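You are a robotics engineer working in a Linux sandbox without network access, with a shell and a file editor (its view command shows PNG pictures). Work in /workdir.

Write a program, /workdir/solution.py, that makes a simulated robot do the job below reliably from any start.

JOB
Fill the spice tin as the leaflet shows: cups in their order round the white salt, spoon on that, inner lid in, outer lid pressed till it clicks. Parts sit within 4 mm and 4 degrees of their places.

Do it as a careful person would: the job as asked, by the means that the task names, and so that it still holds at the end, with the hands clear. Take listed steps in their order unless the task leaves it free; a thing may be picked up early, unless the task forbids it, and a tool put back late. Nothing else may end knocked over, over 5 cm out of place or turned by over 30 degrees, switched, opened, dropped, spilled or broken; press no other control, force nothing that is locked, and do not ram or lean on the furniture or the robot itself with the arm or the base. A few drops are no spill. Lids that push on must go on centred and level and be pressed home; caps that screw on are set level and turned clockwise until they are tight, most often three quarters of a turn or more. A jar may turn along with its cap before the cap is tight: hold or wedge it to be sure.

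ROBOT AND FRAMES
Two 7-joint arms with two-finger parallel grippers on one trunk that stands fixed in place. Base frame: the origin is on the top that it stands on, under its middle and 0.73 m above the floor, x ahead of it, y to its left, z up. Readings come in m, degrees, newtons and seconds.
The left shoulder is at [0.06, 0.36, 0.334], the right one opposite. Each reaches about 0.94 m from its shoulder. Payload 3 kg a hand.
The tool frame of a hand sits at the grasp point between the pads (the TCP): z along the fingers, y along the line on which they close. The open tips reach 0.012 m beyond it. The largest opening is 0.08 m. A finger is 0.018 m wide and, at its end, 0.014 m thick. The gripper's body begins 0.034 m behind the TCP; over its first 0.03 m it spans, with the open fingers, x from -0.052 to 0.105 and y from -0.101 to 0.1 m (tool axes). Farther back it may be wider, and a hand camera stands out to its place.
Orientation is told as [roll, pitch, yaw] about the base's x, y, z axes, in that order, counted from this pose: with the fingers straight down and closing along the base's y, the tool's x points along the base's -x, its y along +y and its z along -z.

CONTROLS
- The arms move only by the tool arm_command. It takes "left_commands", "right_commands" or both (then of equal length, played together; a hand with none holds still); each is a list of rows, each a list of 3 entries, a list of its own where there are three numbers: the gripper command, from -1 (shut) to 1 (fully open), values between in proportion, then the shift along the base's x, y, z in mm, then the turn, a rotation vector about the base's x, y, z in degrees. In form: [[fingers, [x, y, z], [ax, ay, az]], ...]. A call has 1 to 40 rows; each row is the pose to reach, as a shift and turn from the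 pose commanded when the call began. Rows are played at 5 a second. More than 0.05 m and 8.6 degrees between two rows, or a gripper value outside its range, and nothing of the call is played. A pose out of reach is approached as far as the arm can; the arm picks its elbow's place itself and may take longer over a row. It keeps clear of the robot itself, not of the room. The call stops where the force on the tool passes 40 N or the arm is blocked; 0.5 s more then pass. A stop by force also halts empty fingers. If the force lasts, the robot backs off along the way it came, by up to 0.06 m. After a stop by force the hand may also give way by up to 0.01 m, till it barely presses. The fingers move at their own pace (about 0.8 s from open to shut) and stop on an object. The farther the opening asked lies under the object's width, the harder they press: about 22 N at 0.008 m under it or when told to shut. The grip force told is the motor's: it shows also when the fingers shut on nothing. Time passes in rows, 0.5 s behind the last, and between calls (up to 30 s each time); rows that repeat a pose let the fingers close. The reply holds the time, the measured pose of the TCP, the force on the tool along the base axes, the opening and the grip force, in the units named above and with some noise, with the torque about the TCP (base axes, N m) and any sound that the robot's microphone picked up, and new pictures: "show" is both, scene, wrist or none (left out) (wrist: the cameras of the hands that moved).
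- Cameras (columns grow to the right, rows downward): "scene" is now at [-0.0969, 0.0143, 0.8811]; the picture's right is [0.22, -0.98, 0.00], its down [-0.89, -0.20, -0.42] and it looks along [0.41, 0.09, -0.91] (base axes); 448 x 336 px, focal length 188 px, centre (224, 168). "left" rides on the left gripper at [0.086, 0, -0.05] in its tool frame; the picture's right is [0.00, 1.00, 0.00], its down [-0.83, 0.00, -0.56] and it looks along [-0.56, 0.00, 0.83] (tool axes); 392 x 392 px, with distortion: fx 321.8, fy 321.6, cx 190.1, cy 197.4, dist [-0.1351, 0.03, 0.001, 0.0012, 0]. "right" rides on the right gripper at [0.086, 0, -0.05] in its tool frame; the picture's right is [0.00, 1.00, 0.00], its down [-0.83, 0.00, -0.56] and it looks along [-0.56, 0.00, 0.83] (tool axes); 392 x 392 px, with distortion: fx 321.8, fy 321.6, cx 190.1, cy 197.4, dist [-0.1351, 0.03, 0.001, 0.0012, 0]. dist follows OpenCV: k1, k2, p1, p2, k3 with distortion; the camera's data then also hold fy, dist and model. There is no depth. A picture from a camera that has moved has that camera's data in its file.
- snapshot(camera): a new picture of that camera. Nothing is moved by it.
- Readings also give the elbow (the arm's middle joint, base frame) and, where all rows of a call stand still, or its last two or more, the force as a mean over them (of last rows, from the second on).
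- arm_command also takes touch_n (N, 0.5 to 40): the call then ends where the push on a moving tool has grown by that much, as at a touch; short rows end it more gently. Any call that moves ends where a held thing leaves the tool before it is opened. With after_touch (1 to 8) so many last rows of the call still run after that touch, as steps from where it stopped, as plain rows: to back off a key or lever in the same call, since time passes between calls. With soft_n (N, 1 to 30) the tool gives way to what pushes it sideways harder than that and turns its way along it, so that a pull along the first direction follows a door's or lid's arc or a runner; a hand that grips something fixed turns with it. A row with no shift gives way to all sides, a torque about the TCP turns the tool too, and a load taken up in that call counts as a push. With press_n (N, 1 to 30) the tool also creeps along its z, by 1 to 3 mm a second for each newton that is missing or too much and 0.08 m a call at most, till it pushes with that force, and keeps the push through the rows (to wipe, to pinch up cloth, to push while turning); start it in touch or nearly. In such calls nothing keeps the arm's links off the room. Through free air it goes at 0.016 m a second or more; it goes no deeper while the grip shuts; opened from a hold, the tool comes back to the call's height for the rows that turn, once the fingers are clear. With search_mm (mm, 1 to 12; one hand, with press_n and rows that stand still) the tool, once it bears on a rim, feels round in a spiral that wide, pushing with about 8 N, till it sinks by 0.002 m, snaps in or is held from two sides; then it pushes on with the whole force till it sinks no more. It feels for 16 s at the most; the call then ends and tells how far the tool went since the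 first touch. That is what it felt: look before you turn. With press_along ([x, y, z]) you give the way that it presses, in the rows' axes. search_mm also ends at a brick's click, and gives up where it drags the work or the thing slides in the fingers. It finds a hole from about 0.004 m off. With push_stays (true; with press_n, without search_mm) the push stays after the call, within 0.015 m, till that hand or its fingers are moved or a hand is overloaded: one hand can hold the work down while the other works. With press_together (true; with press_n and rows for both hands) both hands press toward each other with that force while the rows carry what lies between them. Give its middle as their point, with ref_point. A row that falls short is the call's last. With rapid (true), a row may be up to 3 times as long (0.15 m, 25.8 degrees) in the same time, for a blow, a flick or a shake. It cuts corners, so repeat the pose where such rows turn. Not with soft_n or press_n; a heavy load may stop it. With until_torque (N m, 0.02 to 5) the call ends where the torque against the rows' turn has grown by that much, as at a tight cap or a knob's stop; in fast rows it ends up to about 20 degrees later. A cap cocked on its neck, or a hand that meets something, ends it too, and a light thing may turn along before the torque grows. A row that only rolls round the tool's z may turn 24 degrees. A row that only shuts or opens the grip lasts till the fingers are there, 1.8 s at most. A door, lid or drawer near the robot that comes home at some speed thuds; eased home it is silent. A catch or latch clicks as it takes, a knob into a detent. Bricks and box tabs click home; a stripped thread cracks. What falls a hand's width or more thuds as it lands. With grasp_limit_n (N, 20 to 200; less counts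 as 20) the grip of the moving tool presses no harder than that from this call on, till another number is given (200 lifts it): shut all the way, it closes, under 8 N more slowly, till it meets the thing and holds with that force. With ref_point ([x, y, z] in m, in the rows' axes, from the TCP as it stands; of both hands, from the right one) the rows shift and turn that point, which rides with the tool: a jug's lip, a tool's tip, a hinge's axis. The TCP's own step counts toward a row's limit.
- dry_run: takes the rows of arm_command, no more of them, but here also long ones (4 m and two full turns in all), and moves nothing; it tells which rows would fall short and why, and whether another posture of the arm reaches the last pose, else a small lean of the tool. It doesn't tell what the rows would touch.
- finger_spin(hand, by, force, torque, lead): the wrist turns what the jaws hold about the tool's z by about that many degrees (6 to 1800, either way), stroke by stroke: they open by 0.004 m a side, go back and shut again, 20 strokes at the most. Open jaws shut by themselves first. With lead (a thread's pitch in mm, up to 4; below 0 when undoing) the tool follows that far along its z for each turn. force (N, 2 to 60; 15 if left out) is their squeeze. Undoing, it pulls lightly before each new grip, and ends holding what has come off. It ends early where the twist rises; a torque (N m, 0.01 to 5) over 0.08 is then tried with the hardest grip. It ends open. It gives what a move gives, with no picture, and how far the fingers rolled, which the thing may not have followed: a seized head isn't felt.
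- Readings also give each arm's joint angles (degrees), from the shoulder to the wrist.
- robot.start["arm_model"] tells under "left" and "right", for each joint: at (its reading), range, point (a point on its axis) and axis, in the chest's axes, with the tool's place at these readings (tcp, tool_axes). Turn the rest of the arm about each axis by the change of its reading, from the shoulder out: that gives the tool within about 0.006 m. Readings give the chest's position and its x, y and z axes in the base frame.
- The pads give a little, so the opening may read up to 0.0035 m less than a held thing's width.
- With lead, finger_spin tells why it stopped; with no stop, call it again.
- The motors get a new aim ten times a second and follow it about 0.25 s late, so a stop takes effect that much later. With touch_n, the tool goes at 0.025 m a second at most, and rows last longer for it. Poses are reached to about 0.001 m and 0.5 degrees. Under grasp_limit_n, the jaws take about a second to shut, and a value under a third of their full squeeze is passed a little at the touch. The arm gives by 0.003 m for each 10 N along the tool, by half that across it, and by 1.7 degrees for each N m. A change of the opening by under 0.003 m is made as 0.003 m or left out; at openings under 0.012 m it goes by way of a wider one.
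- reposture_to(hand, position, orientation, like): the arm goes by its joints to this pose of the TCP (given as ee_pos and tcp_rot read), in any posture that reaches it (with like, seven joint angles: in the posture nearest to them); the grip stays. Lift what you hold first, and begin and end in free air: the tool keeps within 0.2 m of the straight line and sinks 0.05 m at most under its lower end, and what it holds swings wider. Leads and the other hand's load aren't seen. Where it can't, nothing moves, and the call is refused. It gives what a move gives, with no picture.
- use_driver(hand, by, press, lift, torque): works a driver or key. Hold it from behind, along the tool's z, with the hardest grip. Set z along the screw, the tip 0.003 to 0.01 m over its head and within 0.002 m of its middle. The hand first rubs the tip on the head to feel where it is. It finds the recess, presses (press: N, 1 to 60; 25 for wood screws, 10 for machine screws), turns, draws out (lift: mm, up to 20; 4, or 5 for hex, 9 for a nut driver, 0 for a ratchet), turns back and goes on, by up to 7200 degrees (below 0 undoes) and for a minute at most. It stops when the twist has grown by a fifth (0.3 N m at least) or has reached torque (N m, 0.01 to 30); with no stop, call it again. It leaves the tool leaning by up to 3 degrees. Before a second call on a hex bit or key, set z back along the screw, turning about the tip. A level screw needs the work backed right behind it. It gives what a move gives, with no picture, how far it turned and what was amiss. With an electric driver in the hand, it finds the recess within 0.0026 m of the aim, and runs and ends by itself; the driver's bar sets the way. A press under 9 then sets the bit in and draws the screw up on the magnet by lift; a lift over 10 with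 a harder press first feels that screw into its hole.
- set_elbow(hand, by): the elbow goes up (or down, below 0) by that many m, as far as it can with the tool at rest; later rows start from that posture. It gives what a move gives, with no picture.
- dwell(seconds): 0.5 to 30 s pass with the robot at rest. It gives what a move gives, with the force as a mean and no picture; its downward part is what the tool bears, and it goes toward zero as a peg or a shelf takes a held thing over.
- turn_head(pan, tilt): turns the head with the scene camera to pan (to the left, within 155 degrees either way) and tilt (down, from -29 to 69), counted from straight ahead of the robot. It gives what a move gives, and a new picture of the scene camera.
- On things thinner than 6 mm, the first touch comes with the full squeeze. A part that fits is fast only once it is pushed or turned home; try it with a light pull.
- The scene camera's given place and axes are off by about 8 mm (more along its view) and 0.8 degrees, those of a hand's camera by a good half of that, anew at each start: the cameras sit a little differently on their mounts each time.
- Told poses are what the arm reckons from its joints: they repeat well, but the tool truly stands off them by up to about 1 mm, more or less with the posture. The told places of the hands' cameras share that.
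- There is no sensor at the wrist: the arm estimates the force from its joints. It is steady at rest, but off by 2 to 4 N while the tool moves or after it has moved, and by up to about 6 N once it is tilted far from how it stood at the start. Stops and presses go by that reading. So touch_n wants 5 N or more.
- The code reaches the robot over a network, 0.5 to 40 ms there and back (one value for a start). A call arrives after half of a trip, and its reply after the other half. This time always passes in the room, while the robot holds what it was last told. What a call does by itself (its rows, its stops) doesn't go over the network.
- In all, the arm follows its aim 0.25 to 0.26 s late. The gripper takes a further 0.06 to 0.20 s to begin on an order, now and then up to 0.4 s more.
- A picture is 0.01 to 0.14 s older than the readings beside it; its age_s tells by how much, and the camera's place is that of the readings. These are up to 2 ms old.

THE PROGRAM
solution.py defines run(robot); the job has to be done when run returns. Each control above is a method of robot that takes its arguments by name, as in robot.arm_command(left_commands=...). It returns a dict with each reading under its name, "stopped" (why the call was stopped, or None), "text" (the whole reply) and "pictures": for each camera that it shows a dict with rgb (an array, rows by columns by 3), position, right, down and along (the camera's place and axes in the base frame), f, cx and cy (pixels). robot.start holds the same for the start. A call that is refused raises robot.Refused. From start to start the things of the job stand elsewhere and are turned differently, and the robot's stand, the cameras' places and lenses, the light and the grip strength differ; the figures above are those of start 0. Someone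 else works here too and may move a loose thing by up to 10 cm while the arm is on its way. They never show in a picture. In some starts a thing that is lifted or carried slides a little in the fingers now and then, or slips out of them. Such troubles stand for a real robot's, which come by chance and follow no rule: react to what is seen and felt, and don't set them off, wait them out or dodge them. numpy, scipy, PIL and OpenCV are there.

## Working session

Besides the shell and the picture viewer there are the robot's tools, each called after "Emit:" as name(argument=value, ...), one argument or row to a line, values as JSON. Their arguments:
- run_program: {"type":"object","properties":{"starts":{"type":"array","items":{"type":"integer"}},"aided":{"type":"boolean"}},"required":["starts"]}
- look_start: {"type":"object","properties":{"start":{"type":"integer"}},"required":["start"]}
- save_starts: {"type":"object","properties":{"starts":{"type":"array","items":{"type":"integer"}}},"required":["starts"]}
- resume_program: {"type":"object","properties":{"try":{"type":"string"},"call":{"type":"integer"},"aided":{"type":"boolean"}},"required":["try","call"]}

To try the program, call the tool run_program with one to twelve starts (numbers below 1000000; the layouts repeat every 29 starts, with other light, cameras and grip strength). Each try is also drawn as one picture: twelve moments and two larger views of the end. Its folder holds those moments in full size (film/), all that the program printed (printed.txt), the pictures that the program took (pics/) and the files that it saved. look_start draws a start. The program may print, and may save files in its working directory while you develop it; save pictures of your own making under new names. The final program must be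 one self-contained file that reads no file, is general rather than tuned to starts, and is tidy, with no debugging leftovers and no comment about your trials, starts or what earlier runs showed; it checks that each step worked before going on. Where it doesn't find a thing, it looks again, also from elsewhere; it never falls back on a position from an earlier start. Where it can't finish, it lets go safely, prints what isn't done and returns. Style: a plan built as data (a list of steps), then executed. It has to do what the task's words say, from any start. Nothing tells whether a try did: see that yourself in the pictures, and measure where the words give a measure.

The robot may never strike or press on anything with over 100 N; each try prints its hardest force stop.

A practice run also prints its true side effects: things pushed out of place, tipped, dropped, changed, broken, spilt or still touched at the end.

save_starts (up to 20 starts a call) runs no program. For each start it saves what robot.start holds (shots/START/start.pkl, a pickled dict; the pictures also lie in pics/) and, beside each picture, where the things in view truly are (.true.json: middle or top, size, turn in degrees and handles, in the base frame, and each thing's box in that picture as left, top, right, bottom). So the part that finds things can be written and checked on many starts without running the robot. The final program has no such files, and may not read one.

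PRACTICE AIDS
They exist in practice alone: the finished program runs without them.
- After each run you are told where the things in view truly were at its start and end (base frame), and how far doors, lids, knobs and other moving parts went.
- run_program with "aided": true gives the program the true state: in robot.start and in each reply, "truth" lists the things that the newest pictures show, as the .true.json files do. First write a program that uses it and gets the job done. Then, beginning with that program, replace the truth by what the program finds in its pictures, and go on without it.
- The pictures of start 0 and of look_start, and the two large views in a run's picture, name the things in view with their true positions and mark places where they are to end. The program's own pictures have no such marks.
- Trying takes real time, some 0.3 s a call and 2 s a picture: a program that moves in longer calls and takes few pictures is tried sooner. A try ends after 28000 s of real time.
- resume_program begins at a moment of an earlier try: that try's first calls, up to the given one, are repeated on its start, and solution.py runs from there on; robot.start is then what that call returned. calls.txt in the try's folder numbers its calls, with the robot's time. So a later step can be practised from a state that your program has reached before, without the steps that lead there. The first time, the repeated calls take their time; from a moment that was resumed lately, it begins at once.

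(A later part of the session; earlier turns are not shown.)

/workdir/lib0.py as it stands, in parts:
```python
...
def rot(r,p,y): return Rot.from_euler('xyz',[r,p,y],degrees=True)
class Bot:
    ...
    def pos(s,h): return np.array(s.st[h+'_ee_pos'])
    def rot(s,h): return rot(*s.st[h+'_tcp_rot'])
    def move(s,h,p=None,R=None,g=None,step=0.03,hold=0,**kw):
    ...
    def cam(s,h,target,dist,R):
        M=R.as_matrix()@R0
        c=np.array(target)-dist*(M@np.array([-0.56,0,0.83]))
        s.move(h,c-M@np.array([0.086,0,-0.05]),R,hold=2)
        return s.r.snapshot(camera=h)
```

```bash
cd /workdir; ls runs/004_start1 runs/004_start1/pics; cat runs/004_start1/calls.txt | head -50; head -c 3000 runs/004_start1/printed.txt; cat > mont.py <<'E'
import sys,numpy as np
from PIL import Image,ImageDraw
def mont(files,cols,scale,out='/tmp/m.png'):
    ims=[Image.open(f).convert('RGB') for f in files]
    ims=[i.resize((int(i.width*scale),int(i.height*scale)),Image.BICUBIC) for i in ims]
    w=max(i.width for i in ims);h=max(i.height for i in ims)
    M=Image.new('RGB',(w*cols,h*((len(ims)+cols-1)//cols)))
    for k,i in enumerate(ims):
        ImageDraw.Draw(i).text((2,2),files[k].split('/')[-1],fill=(255,255,0))
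        M.paste(i,(k%cols*w,k//cols*h))
    M.save(out)
if __name__=='__main__':
    mont(sys.argv[4:],int(sys.argv[1]),float(sys.argv[2]),sys.argv[3])
E
F=$(ls runs/004_start1/pics/*.png | grep -v 000_); python3 mont.py 3 1.6 /tmp/m.png $(echo "$F" | head -6); python3 mont.py 3 1.4 /tmp/m1.png $(echo "$F" | tail -n +7)
```

```text
runs/004_start1:
calls.txt
film
film.png
pics
printed.txt
solution.py

runs/004_start1/pics:
000_left.json
000_left.png
000_right.json
000_right.png
000_scene.json
000_scene.png
005_left.json
005_left.png
007_left.json
007_left.png
009_left.json
009_left.png
012_left.json
012_left.png
014_left.json
014_left.png
016_left.json
016_left.png
020_left.json
020_left.png
022_left.json
022_left.png
026_left.json
026_left.png
030_left.json
030_left.png
032_left.json
032_left.png
036_right.json
036_right.png
038_right.json
038_right.png
041_right.json
041_right.png
044_right.json
044_right.png
1 2.3 s arm_command
2 4.1 s arm_command
3 6.4 s arm_command
4 6.4 s snapshot
5 8.4 s arm_command
6 8.4 s snapshot
7 10.5 s arm_command
8 10.5 s snapshot
9 13.7 s arm_command
10 13.8 s snapshot
11 15.7 s arm_command
12 15.7 s snapshot
13 17.6 s arm_command
14 17.7 s snapshot
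15 20.2 s arm_command
16 21.7 s arm_command
17 21.7 s snapshot
18 23.7 s arm_command
19 23.7 s snapshot
20 25.8 s arm_command
21 27.8 s arm_command
22 27.8 s snapshot
23 29.5 s arm_command
24 31.7 s arm_command
25 31.7 s snapshot
26 32.6 s arm_command
27 32.6 s snapshot
28 35.7 s arm_command
29 38.6 s arm_command
30 38.6 s snapshot
31 40.2 s arm_command
32 40.2 s snapshot
33 41.9 s arm_command
34 43.5 s arm_command
35 43.5 s snapshot
36 44.3 s arm_command
37 44.3 s snapshot
38 45.4 s arm_command
right -> [ 0.4  -0.5   0.35] got [0.3998, -0.5009, 0.35] [0.2, 0.0, 0.0] F [-1.1, 0.3, -1.9] open 0.0799 0.0 None
left -> [0.45 0.   0.35] got [0.4497, -0.0003, 0.3498] [0.2, 0.0, 0.0] F [-0.7, 1.8, -1.2] open 0.0799 0.2 None
left -> [0.6376 0.013  0.2574] got [0.638, 0.0132, 0.2572] [-0.1, -20.0, -0.1] F [1.0, 0.8, -2.0] open 0.0799 0.1 None
left -> [ 0.6376 -0.122   0.2574] got [0.6374, -0.1219, 0.2572] [0.0, -20.0, -0.1] F [0.3, 0.9, 0.0] open 0.0799 0.0 None
left -> [ 0.6376 -0.257   0.2574] got [0.6372, -0.2565, 0.2576] [-0.2, -19.9, 0.4] F [0.1, 0.2, -0.1] open 0.0799 0.0 None
left -> [0.5635 0.013  0.154 ] got [0.5641, 0.0125, 0.1544] [0.2, -20.2, -0.4] F [0.0, -0.6, -1.3] open 0.0799 0.0 None
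left -> [ 0.5635 -0.122   0.154 ] got [0.5635, -0.1217, 0.1536] [-0.2, -19.8, 0.0] F [-1.0, 0.9, -1.2] open 0.0799 0.0 None
left -> [ 0.5635 -0.257   0.154 ] got [0.5636, -0.2567, 0.1544] [-0.1, -20.0, 0.5] F [-1.0, 0.3, -1.4] open 0.0799 0.2 None
{'stopped': None, 'text': 'taken', 'taken': '', 'truth': [{'name': 'spice tin', 'centre': [0.346, -0.12, 0.047], 'size': [0.175, 0.175, 0.07], 'yaw': -90.0, 'tilt': 0, 'foot_top_z': [0.012, 0.082]}, {'name': 'salt cup', 'centre': [0.176, 0.04, 0.031], 'size': [0.054, 0.054, 0.038], 'yaw': -25.0, 'tilt': 0, 'foot_top_z': [0.012, 0.05]}, {'name': 'turmeric cup', 'centre': [0.146, -0.057, 0.027], 'size': [0.054, 0.054, 0.038], 'yaw': -114.0, 'tilt': 21, 'foot_top_z': [-0.004, 0.057]}, {'name': 'nigella cup', 'centre': [0.513, 0.203, 0.031], 'size': [0.054, 0.054, 0.038], 'yaw': 75.0, 'tilt': 0, 'foot_top_z': [0.012, 0.05]}, {'name': 'chilli cup', 'centre': [0.332, 0.021, 0.031], 'size': [0.054, 0.054, 0.038], 'yaw': 78.0, 'tilt': 0, 'foot_top_z': [0.012, 0.05]}, {'name': 'fennel cup', 'centre': [0.251, 0.115, 0.031], 'size': [0.054, 0.054, 0.038], 'yaw': -90.0, 'tilt': 0, 'foot_top_z': [0.012, 0.05]}, {'name': 'rock salt cup', 'centre': [0.351, 0.129, 0.031], 'size': [0.054, 0.054, 0.038], 'yaw': 165.0, 'tilt': 0, 'foot_top_z': [0.012, 0.05]}, {'name': 'cumin cup', 'centre': [0.166, 0.166, 0.031], 'size': [0.054, 0.054, 0.038], 'yaw': -37.0, 'tilt': 0, 'foot_top_z': [0.012, 0.05]}, {'name': 'spice spoon', 'centre': [0.251, 0.205, 0.025], 'size': [0.044, 0.02, 0.01], 'yaw': -90.0, 'tilt': 0, 'foot_top_z': [0.02, 0.03]}, {'name': 'inner lid', 'centre': [0.443, -0.312, 0.023], 'size': [0.164, 0.164, 0.021], 'yaw': -90.0, 'tilt': 0, 'foot_top_z': [0.012, 0.033]}, {'name': 'glass-topped lid', 'centre': [0.266, -0.405, 0.031], 'size': [0.183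, 0.183, 0.037], 'yaw': -90.0, 'tilt': 0, 'foot_top_z': [0.012, 0.049]}, {'name': 'spice tin leaflet', 'centre': [0.648, -0.122, 0.133], 'size': [0.42, 0.193, 0.265], 'yaw': -90.0, 'tilt': 0, 'foot_top_z': [0.0, 0.265]}, {'name': 'teal styling board', 'centre': [0.351, -0.12, 0.006], 'size': [0.78, 0.38, 0.012], 'yaw': -90.0, 'tilt': 0, 'foot_top_z': [0.0, 0.012]}], 'pictures': {'left': {'position': array([ 0.4647, -0.2571,  0.1703]), 'right': array([-8.2e-03,  1.0e+00,  3.0e-04]
```

View /tmp/m.png

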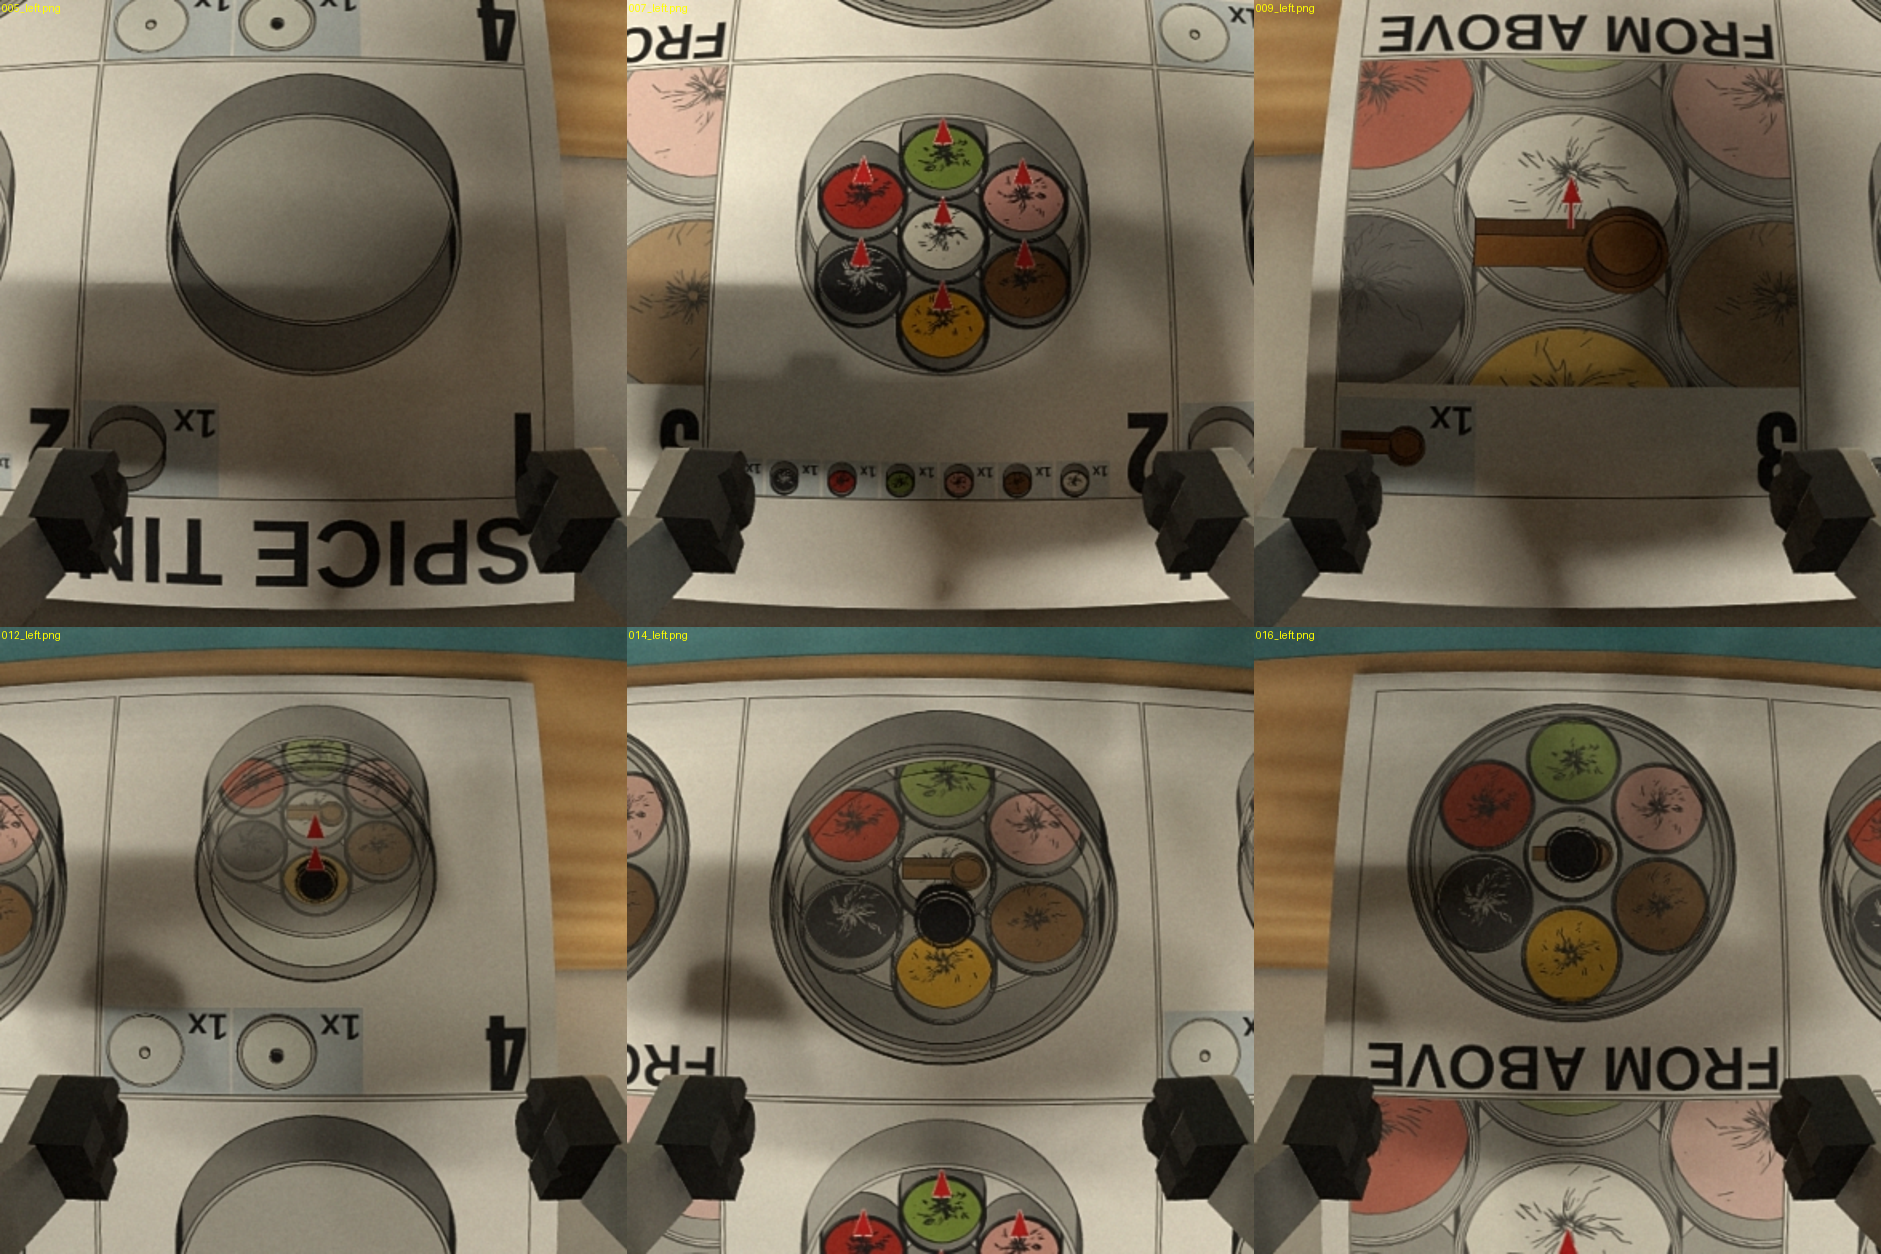

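View /tmp/m1.png

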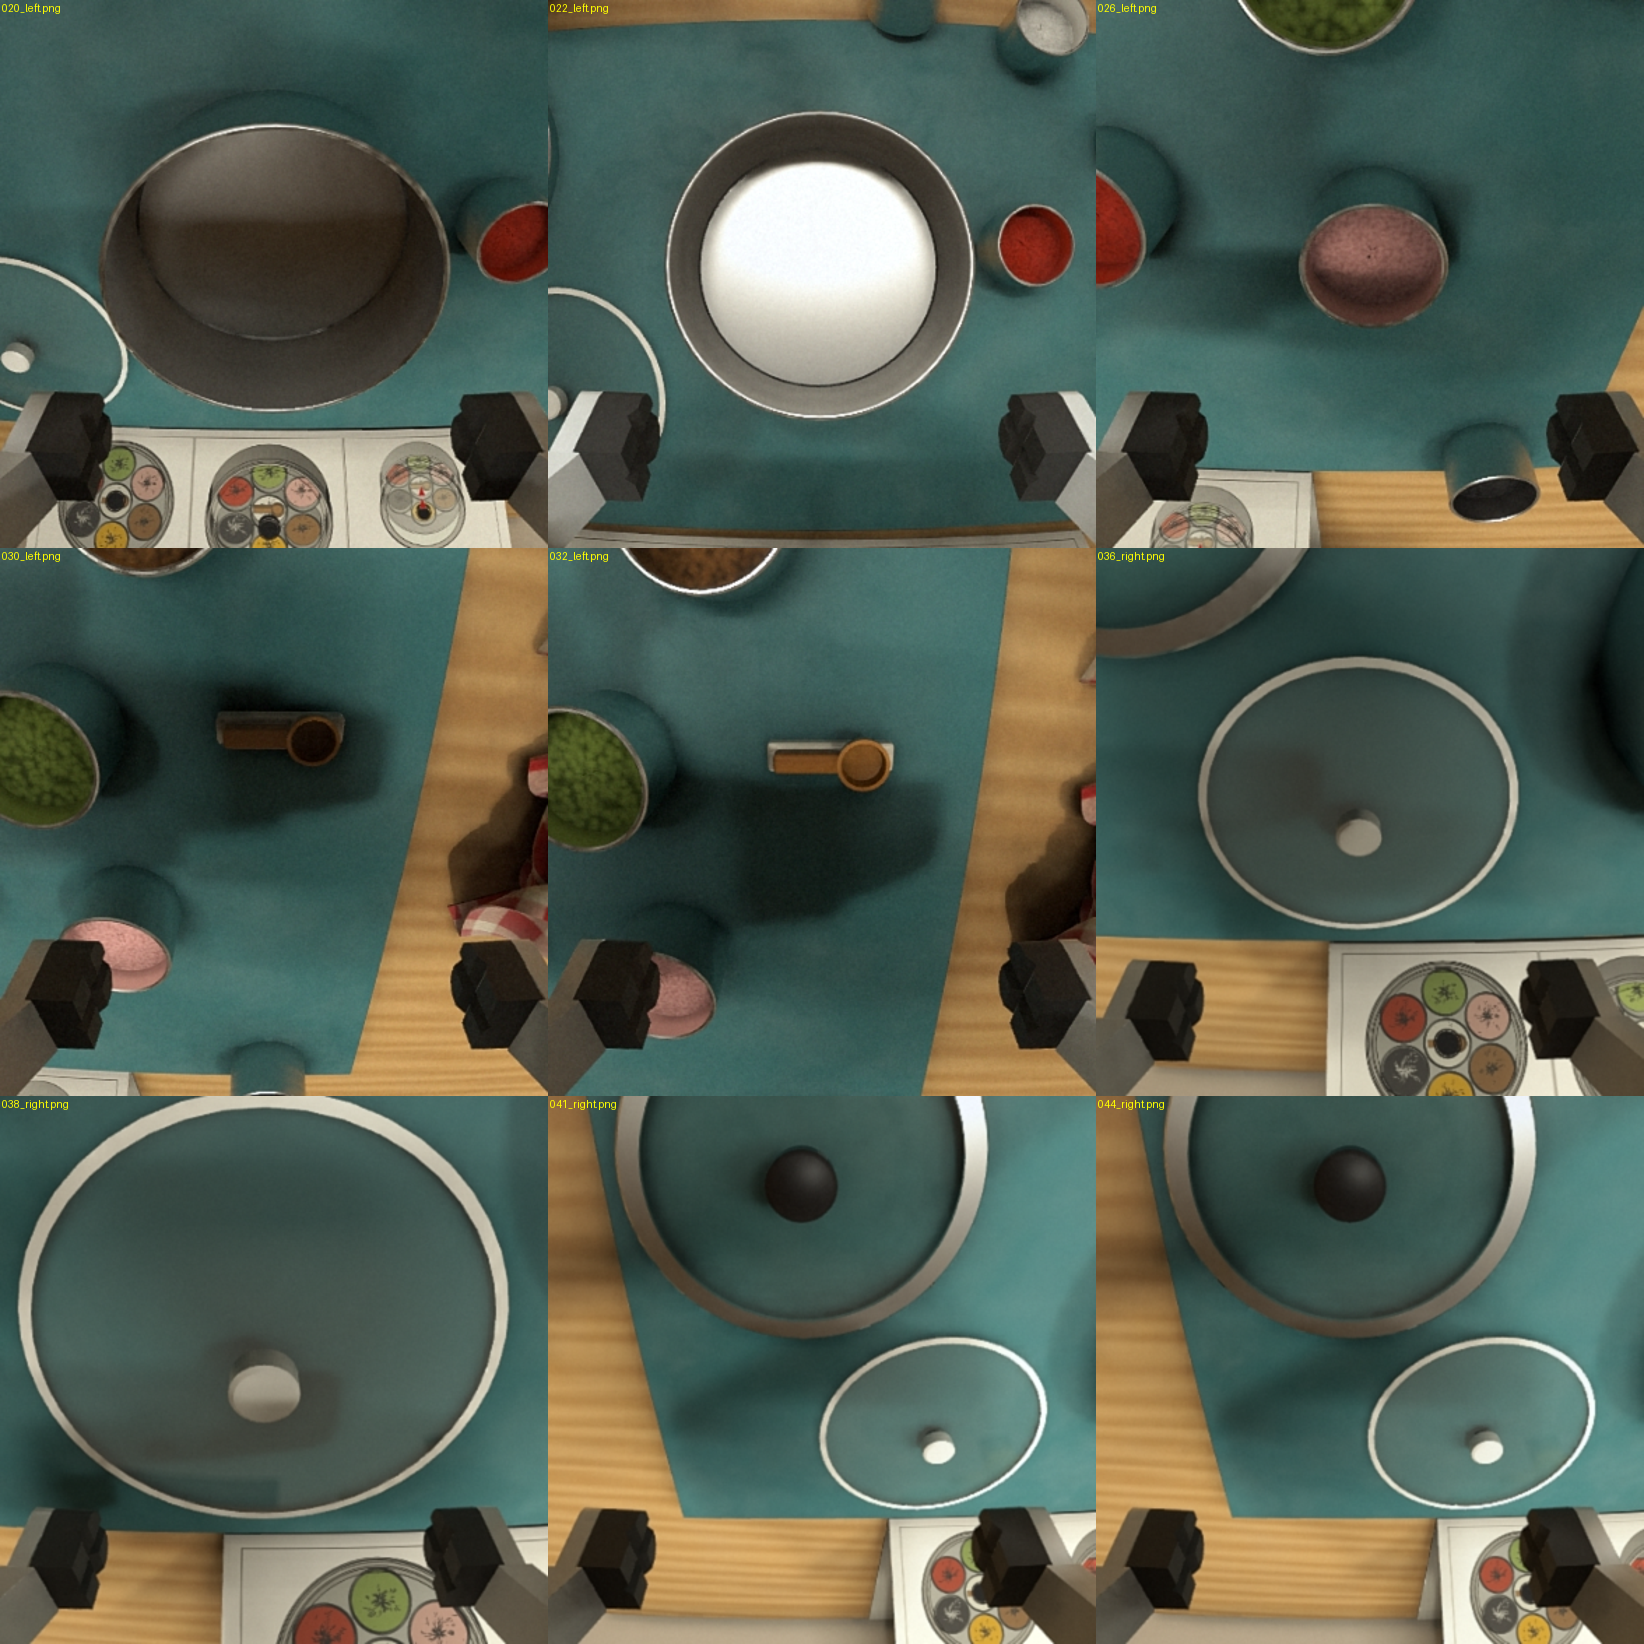

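View /workdir/runs/004_start1/film.png

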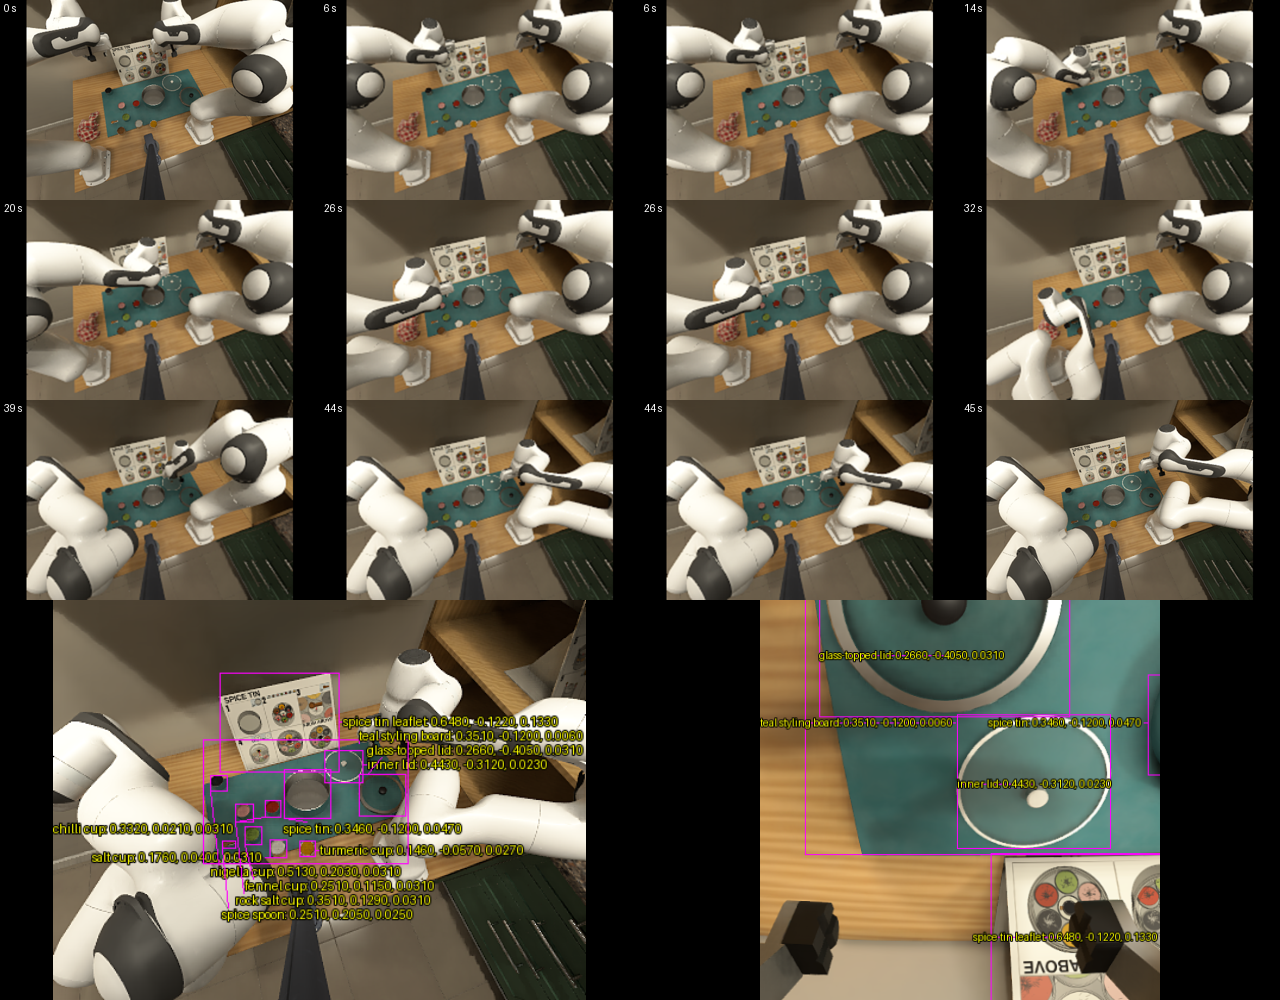

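```bash
cd /workdir; cat > /tmp/lf.py <<'E'
import json,numpy as np,cv2
from PIL import Image
def rect(n,uc,vc):
    p=json.load(open(f'runs/004_start1/pics/{n}_left.json'));rgb=np.array(Image.open(f'runs/004_start1/pics/{n}_left.png').convert('RGB'))
    u,v=np.meshgrid(np.linspace(.08,-.08,900),np.linspace(.08,-.08,900))
    a=np.array([0.19,0,0.265]);L=np.linalg.norm(a);a/=L
    P=np.array([0.552,-0.122+uc,0])+a*(vc*L+v[...,None])+u[...,None]*np.array([0,1,0])-p['position']
    z=P@p['along'];x=P@p['right']/z;y=P@p['down']/z
    k1,k2,p1,p2,_=p['dist'];r2=x*x+y*y;k=1+k1*r2+k2*r2*r2
    X=(x*k+2*p1*x*y+p2*(r2+2*x*x))*p['f']+p['cx'];Y=(y*k+p1*(r2+2*y*y)+2*p2*x*y)*p['fy']+p['cy']
    return cv2.remap(rgb,X.astype('f4'),Y.astype('f4'),cv2.INTER_CUBIC)
Image.fromarray(np.clip(np.hstack([rect('016',-.135,.2),rect('009',-.135,.6)])*1.6,0,255).astype('u1')).save('/tmp/m.png')
E
python3 /tmp/lf.py
cat lib0.py > solution.py; cat >> solution.py <<'E'
def run(robot):
    b=Bot(robot)
    b.move('right',[0.45,-0.25,0.3])
    b.move('left',[0.45,0.05,0.3],g=-0.4)
    # right camera looks along +y horizontally
    R=rot(0,0,90)*rot(0,-56,0)
    b.move('right',[0.45,-0.25,0.3],R)
    b.move('left',[0.45,0.05,0.3],rot(0,0,80))
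    b.cam('right',[0.45,0.05,0.27],0.2,R)
    b.move('left',[0.45,0.05,0.3],rot(0,0,90))
    robot.snapshot(camera='right')
    b.move('right',b.pos('right')+[0,-0.1,0])
    b.move('left',[0.45,0.05,0.3],rot(0,0,45))
    robot.snapshot(camera='right')
    b.move('right',[0.45,-0.25,0.3],R)
    b.move('right',[0.45,-0.4,0.3],rot(0,0,0))
    b.move('left',[0.351,0.129,0.1],rot(0,0,0),g=-1)
    b.move('left',[0.351,0.129,0.075],hold=2)
    r=b.move('left',[0.351,0.129,0.04],step=0.002,touch_n=5,show='wrist')
    print(r['text'])
    b.move('left',b.pos('left')+[0,0,0.0015],hold=2)
    for g in (-0.6,-0.5,-0.4,-0.3,-0.2):
        b.move('left',g=g,hold=4)
    robot.snapshot(camera='left')
    r=b.move('left',b.pos('left')+[0,0,0.06],hold=2,show='wrist')
    print(r['text']);print([t for t in r['truth'] if 'rock' in t['name']])
    r=b.move('left',b.pos('left')+[0.05,0,0.0],rot(20,0,0),hold=2,show='wrist')
    print([t for t in r['truth'] if 'rock' in t['name']])
    r=b.move('left',b.pos('left')+[0,0,0.0],rot(0,0,0),hold=2,show='wrist')
    print([t for t in r['truth'] if 'rock' in t['name']])
    r=b.move('left',b.pos('left')+[0,0,-0.07],touch_n=5,hold=2,step=0.004)
    b.move('left',g=-0.8,hold=4)
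    r=b.move('left',b.pos('left')+[0,0,0.08],hold=2,show='wrist')
    print([t for t in r['truth'] if 'rock' in t['name']])
    for p in ([0.251,0.405,0.035],[0.186,0.341,0.05],[0.251,0.205,0.035],[0.146,-0.057,0.05]):
        for h in ('left','right'):
            r=robot.dry_run(**{h+'_commands':[[1,((np.array(p)+[0,0,0.1]-b.pos(h))*1000).tolist(),[0,0,0]],[1,((np.array(p)-b.pos(h))*1000).tolist(),[0,0,0]]]})
            r.pop('truth',None);print(h,p,r)
E
```

```text
(no output)
```

View /tmp/m.png

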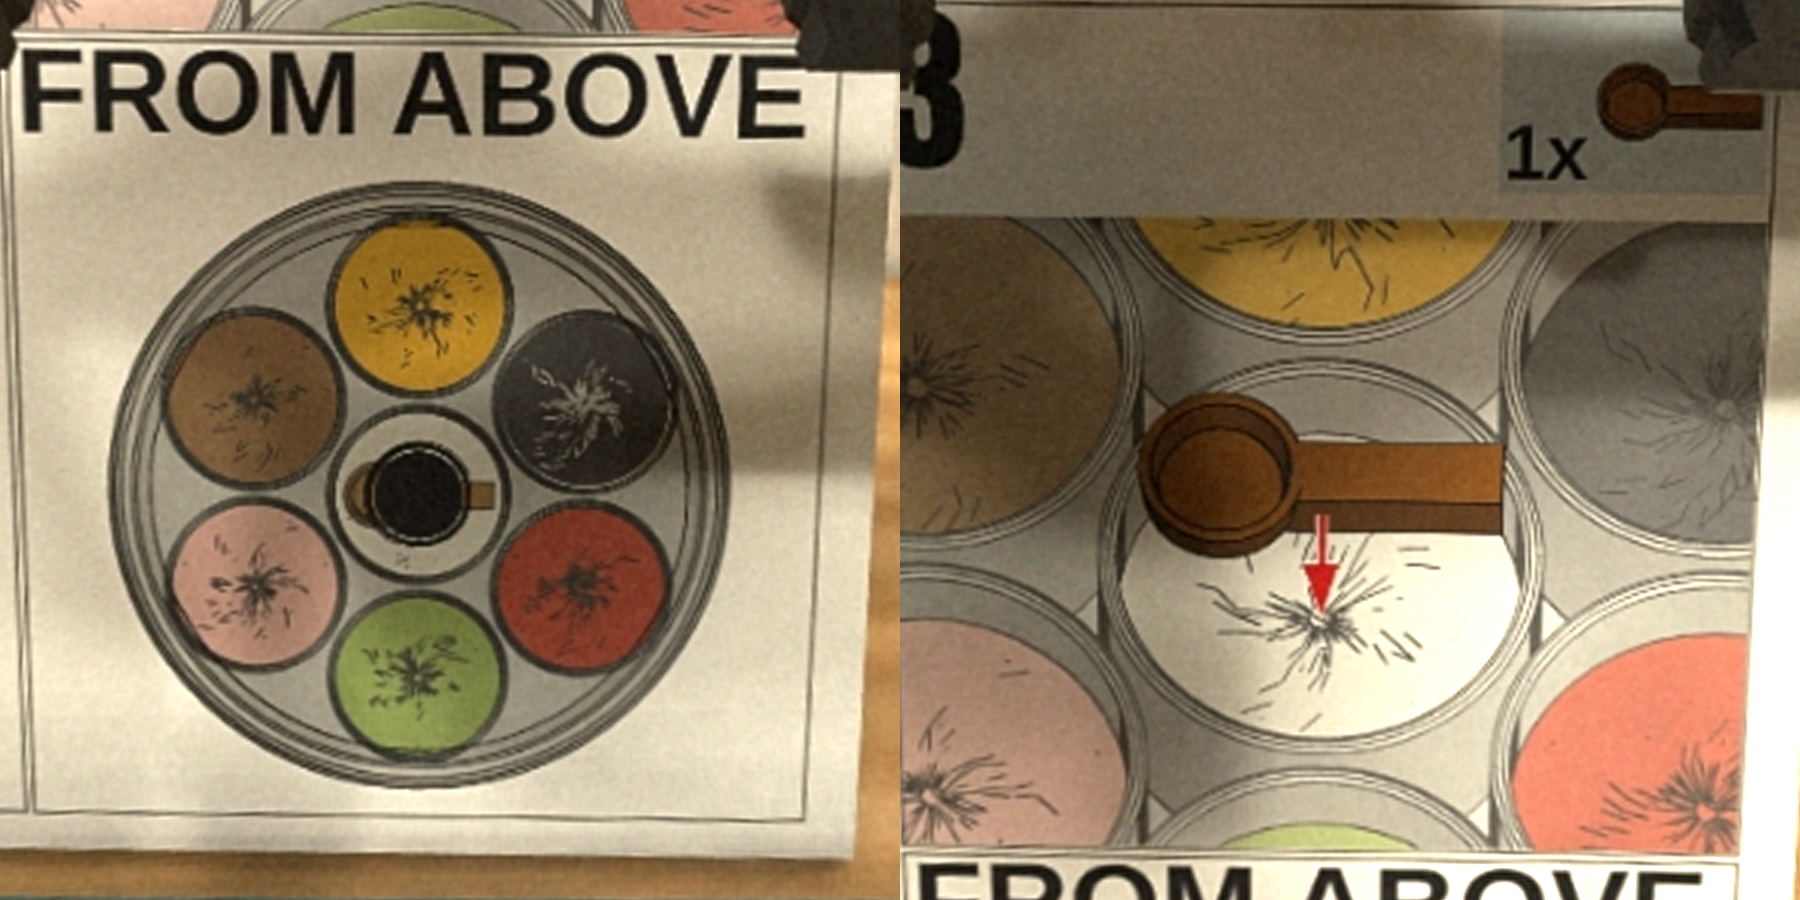

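Emit:
run_program(
  starts=[1],
  aided=true,
)

```text
start 1: the program ran to its end; ended at 63 s after 37 calls; force stops 0; side effects: none; picture: runs/005_start1/film.png
truly, at the start (base frame, m): spice tin middle [0.346, -0.12, 0.047], turned -90.0 degrees; salt cup middle [0.176, 0.04, 0.031], turned -25.0 degrees; turmeric cup middle [0.146, -0.057, 0.027], turned -114.0 degrees; nigella cup middle [0.513, 0.203, 0.031], turned 75.0 degrees; chilli cup middle [0.332, 0.021, 0.031], turned 78.0 degrees; fennel cup middle [0.251, 0.115, 0.031], turned -90.0 degrees; rock salt cup middle [0.351, 0.129, 0.031], turned 165.0 degrees; cumin cup middle [0.166, 0.166, 0.031], turned -37.0 degrees; spice spoon middle [0.251, 0.205, 0.025], turned -90.0 degrees; inner lid middle [0.443, -0.312, 0.023], turned -90.0 degrees; glass-topped lid middle [0.266, -0.405, 0.031], turned -90.0 degrees; spice tin leaflet middle [0.648, -0.122, 0.133], turned -90.0 degrees; teal styling board middle [0.351, -0.12, 0.006], turned -90.0 degrees
truly, at the end (base frame, m): spice tin middle [0.346, -0.12, 0.047], turned -90.0 degrees; salt cup middle [0.176, 0.04, 0.031], turned -25.0 degrees; turmeric cup middle [0.146, -0.057, 0.027], turned -114.0 degrees; nigella cup middle [0.513, 0.203, 0.031], turned 75.0 degrees; chilli cup middle [0.332, 0.021, 0.031], turned 78.0 degrees; fennel cup middle [0.251, 0.115, 0.031], turned -90.0 degrees; rock salt cup middle [0.401, 0.13, 0.031], turned 165.0 degrees; cumin cup middle [0.166, 0.166, 0.031], turned -37.0 degrees; spice spoon middle [0.251, 0.205, 0.025], turned -90.0 degrees; inner lid middle [0.443, -0.312, 0.023], turned -90.0 degrees; glass-topped lid middle [0.266, -0.405, 0.031], turned -90.0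 degrees; teal styling board middle [0.351, -0.12, 0.006], turned -90.0 degrees; red towel middle [0.271, 0.378, 0.025], its own corners [[0.364, 0.306, 0.001], [0.257, 0.398, 0.001], [0.221, 0.312, 0.001], [0.352, 0.422, 0.001]], 21% lying open; spice tin leaflet middle [0.648, -0.122, 0.133], turned -90.0 degrees
hort': 'row 1, 2 (row 1: the arm would meet the other arm; short by 0.426 m and 0.0 degrees; no clear posture reaches the last pose from here)', 'pictures': {}}
left [0.186, 0.341, 0.05] {'stopped': None, 'text': 'left hand would fall short: row 1, 2 (row 1: joint 4 at its end (1 is at the shoulder); short by 0.147 m and 0.0 degrees; no clear posture reaches the last pose from here)', 'left hand would fall short': 'row 1, 2 (row 1: joint 4 at its end (1 is at the shoulder); short by 0.147 m and 0.0 degrees; no clear posture reaches the last pose from here)', 'pictures': {}}
right [0.186, 0.341, 0.05] {'stopped': None, 'text': 'right hand would fall short: row 1, 2 (row 1: the arm would meet the other arm; short by 0.408 m and 0.0 degrees; no clear posture reaches the last pose from here)', 'right hand would fall short': 'row 1, 2 (row 1: the arm would meet the other arm; short by 0.408 m and 0.0 degrees; no clear posture reaches the last pose from here)', 'pictures': {}}
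left [0.251, 0.205, 0.035] {'stopped': None, 'text': 'left hand would fall short: row 1, 2 (row 1: joint 4 at its end (1 is at the shoulder); short by 0.017 m and 0.0 degrees; another posture of the arm reaches the last pose)', 'left hand would fall short': 'row 1, 2 (row 1: joint 4 at its end (1 is at the shoulder); short by 0.017 m and 0.0 degrees; another posture of the arm reaches the last pose)', 'pictures': {}}
right [0.251, 0.205, 0.035] {'stopped': None, 'text': 'right hand would fall short: row 1, 2 (row 1: the arm would meet the other arm; short by 0.238 m and 0.0 degrees; no clear posture reaches the last pose from here; it does with the tool turned by [-15.0, 0.0, 0.0] degrees about the base axes)', 'right hand would fall short': 'row 1, 2 (row 1: the arm would meet the other arm; short by 0.238 m and 0.0 degrees; no clear posture reaches the last pose from here; it does with the tool turned by [-15.0, 0.0, 0.0] degrees about the base axes)', 'pictures': {}}
left [0.146, -0.057, 0.05] {'stopped': None, 'text': 'every row is in reach', 'every row is in reach': '', 'pictures': {}}
right [0.146, -0.057, 0.05] {'stopped': None, 'text': "right hand would fall short: row 2 (row 2: the arm would meet the robot's body; short by 0.028 m and 0.0 degrees; another posture of the arm reaches the last pose)", 'right hand would fall short': "row 2 (row 2: the arm would meet the robot's body; short by 0.028 m and 0.0 degrees; another posture of the arm reaches the last pose)", 'pictures': {}}
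```

```bash
cd /workdir; grep -v "would fall\|every row\|joint angles\|elbow\|chest\|^right_" runs/005_start1/printed.txt | cut -c1-220; F=$(ls runs/005_start1/pics/*.png | grep -v 000_); python3 mont.py 3 1.5 /tmp/m.png $F
```

```text
right -> [ 0.45 -0.25  0.3 ] got [0.4497, -0.25, 0.2997] [0.0, 0.0, -0.1] F [-0.7, 1.0, -0.4] open 0.0799 0.0 None
left -> [0.45 0.05 0.3 ] got [0.4501, 0.0499, 0.2996] [0.1, 0.0, 0.0] F [-0.1, 1.7, 0.5] open 0.0236 0.1 None
right -> [ 0.45 -0.25  0.3 ] got [0.4499, -0.2503, 0.2997] [-0.6, -55.9, 90.6] F [0.4, 1.0, 0.6] open 0.0799 0.1 None
left -> [0.45 0.05 0.3 ] got [0.4502, 0.0501, 0.3001] [0.0, -0.2, 80.0] F [0.1, 1.8, 1.7] open 0.0236 0.1 None
right -> [ 0.45   -0.0607  0.3133] got [0.4501, -0.06, 0.3136] [0.5, -56.3, 89.6] F [1.7, 0.3, 1.3] open 0.0799 0.0 None
left -> [0.45 0.05 0.3 ] got [0.4498, 0.0494, 0.2998] [0.0, 0.2, 90.2] F [-1.4, 0.5, -0.2] open 0.0236 0.0 None
right -> [ 0.4501 -0.1605  0.3136] got [0.4501, -0.1606, 0.3143] [0.5, -56.3, 89.6] F [1.4, 2.1, 1.7] open 0.0799 0.0 None
left -> [0.45 0.05 0.3 ] got [0.4503, 0.0495, 0.3001] [-0.1, 0.2, 44.8] F [1.0, 1.0, -0.1] open 0.0236 0.1 None
right -> [ 0.45 -0.25  0.3 ] got [0.4496, -0.2498, 0.2998] [-0.2, -55.8, 90.2] F [0.5, -0.1, 0.6] open 0.0799 0.1 None
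right -> [ 0.45 -0.4   0.3 ] got [0.4507, -0.4004, 0.3] [0.1, -0.1, -0.2] F [-0.1, -0.3, -1.0] open 0.0799 0.0 None
left -> [0.351 0.129 0.1  ] got [0.3505, 0.1292, 0.0996] [0.2, -0.2, 0.1] F [0.1, 0.3, -0.1] open 0.0 30.2 None
left -> [0.351 0.129 0.075] got [0.3511, 0.1287, 0.0752] [0.2, -0.2, 0.3] F [0.8, 0.5, -0.4] open 0.0 30.1 None
left -> [0.351 0.129 0.04 ] got [0.3514, 0.1289, 0.0491] [0.2, -0.2, 0.2] F [0.2, 0.1, 1.8] open 0.0 29.4 stopped in row 15 (left hand): the force on the tool changed by as much as was asked; the commanded pose now lies 
time: 27.6
left_ee_pos: [0.3514, 0.1289, 0.0491]
left_tcp_rot: [0.2, -0.2, 0.2]
left_force: [0.2, 0.1, 1.8]
left_ft_torque: [-0.19, 0.02, -0.07]
left_opening: 0.0
left_grip_force: 29.4
left joints allow a turn about the tool's z of: [300.0, -130.0]
head pan, tilt: [-18.3, 63.8]
stopped in row 15 (left hand): the force on the tool changed by as much as was asked; the commanded pose now lies on the row's line, as far along as the tool got
left -> [0.3514 0.1289 0.0506] got [0.3511, 0.1291, 0.0506] [0.2, -0.2, 0.3] F [0.2, 0.4, 0.6] open 0.0 30.0 None
left -> [0.3511 0.1291 0.0506] got [0.3511, 0.129, 0.0506] [0.2, -0.2, 0.3] F [0.2, 0.4, 0.6] open 0.016 0.1 None
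left -> [0.3511 0.129  0.0506] got [0.3511, 0.1291, 0.0506] [0.3, -0.2, 0.3] F [0.1, 0.6, 0.5] open 0.0187 0.0 None
left -> [0.3511 0.1291 0.0506] got [0.3511, 0.1291, 0.0506] [0.3, -0.2, 0.3] F [0.2, 0.6, 0.7] open 0.02 0.0 None
left -> [0.3511 0.1291 0.0506] got [0.3511, 0.1291, 0.0506] [0.3, -0.2, 0.2] F [0.1, 0.5, 0.7] open 0.0212 0.0 None
left -> [0.3511 0.1291 0.0506] got [0.3511, 0.1292, 0.0507] [-0.1, 0.0, 0.3] F [0.4, 0.1, 0.8] open 0.0227 0.0 None
left -> [0.3511 0.1292 0.1107] got [0.3509, 0.1295, 0.1105] [0.2, -0.3, 0.2] F [-0.2, 1.3, -0.4] open 0.0227 0.2 None
time: 52.4
left_ee_pos: [0.3509, 0.1295, 0.1105]
left_tcp_rot: [0.2, -0.3, 0.2]
left_force: [-0.2, 1.3, -0.4]
left_mean force: [-0.55, 1.6, -0.17]
left_ft_torque: [-0.17, -0.09, 0.07]
left_opening: 0.0227
left_grip_force: 0.2
left joints allow a turn about the tool's z of: [240.0, -120.0]
head pan, tilt: [-18.3, 63.8]
[{'name': 'rock salt cup', 'centre': [0.351, 0.13, 0.091], 'size': [0.054, 0.054, 0.038], 'yaw': 166.0, 'tilt': 0, 'foot_top_z': [0.072, 0.11]}]
left -> [0.4009 0.1295 0.1105] got [0.4006, 0.1292, 0.1101] [20.0, 0.1, -0.2] F [1.0, 1.1, -1.2] open 0.0227 0.2 None
[{'name': 'rock salt cup', 'centre': [0.4, 0.136, 0.092], 'size': [0.054, 0.054, 0.038], 'yaw': 166.0, 'tilt': 20, 'foot_top_z': [0.063, 0.121]}]
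left -> [0.4006 0.1292 0.1101] got [0.4014, 0.1294, 0.1107] [-0.3, 0.1, 0.0] F [-0.1, 1.6, -0.1] open 0.0227 0.0 None
[{'name': 'rock salt cup', 'centre': [0.401, 0.129, 0.091], 'size': [0.054, 0.054, 0.038], 'yaw': 165.0, 'tilt': 1, 'foot_top_z': [0.072, 0.111]}]
left -> [0.4014 0.1294 0.0407] got [0.4015, 0.1294, 0.0506] [-0.2, 0.1, 0.0] F [0.8, 1.6, -0.4] open 0.0227 0.1 stopped in row 17 (left hand): the force on the tool changed by as much as was asked; the commanded pose now
left -> [0.4015 0.1294 0.0506] got [0.4015, 0.1294, 0.0506] [-0.2, 0.1, 0.0] F [0.8, 1.6, 0.0] open 0.007 0.1 None
left -> [0.4015 0.1294 0.1306] got [0.4009, 0.1289, 0.1304] [-0.2, 0.1, 0.0] F [-0.8, 0.3, -0.7] open 0.007 0.1 None
[{'name': 'rock salt cup', 'centre': [0.401, 0.13, 0.031], 'size': [0.054, 0.054, 0.038], 'yaw': 165.0, 'tilt': 0, 'foot_top_z': [0.012, 0.05]}]
```

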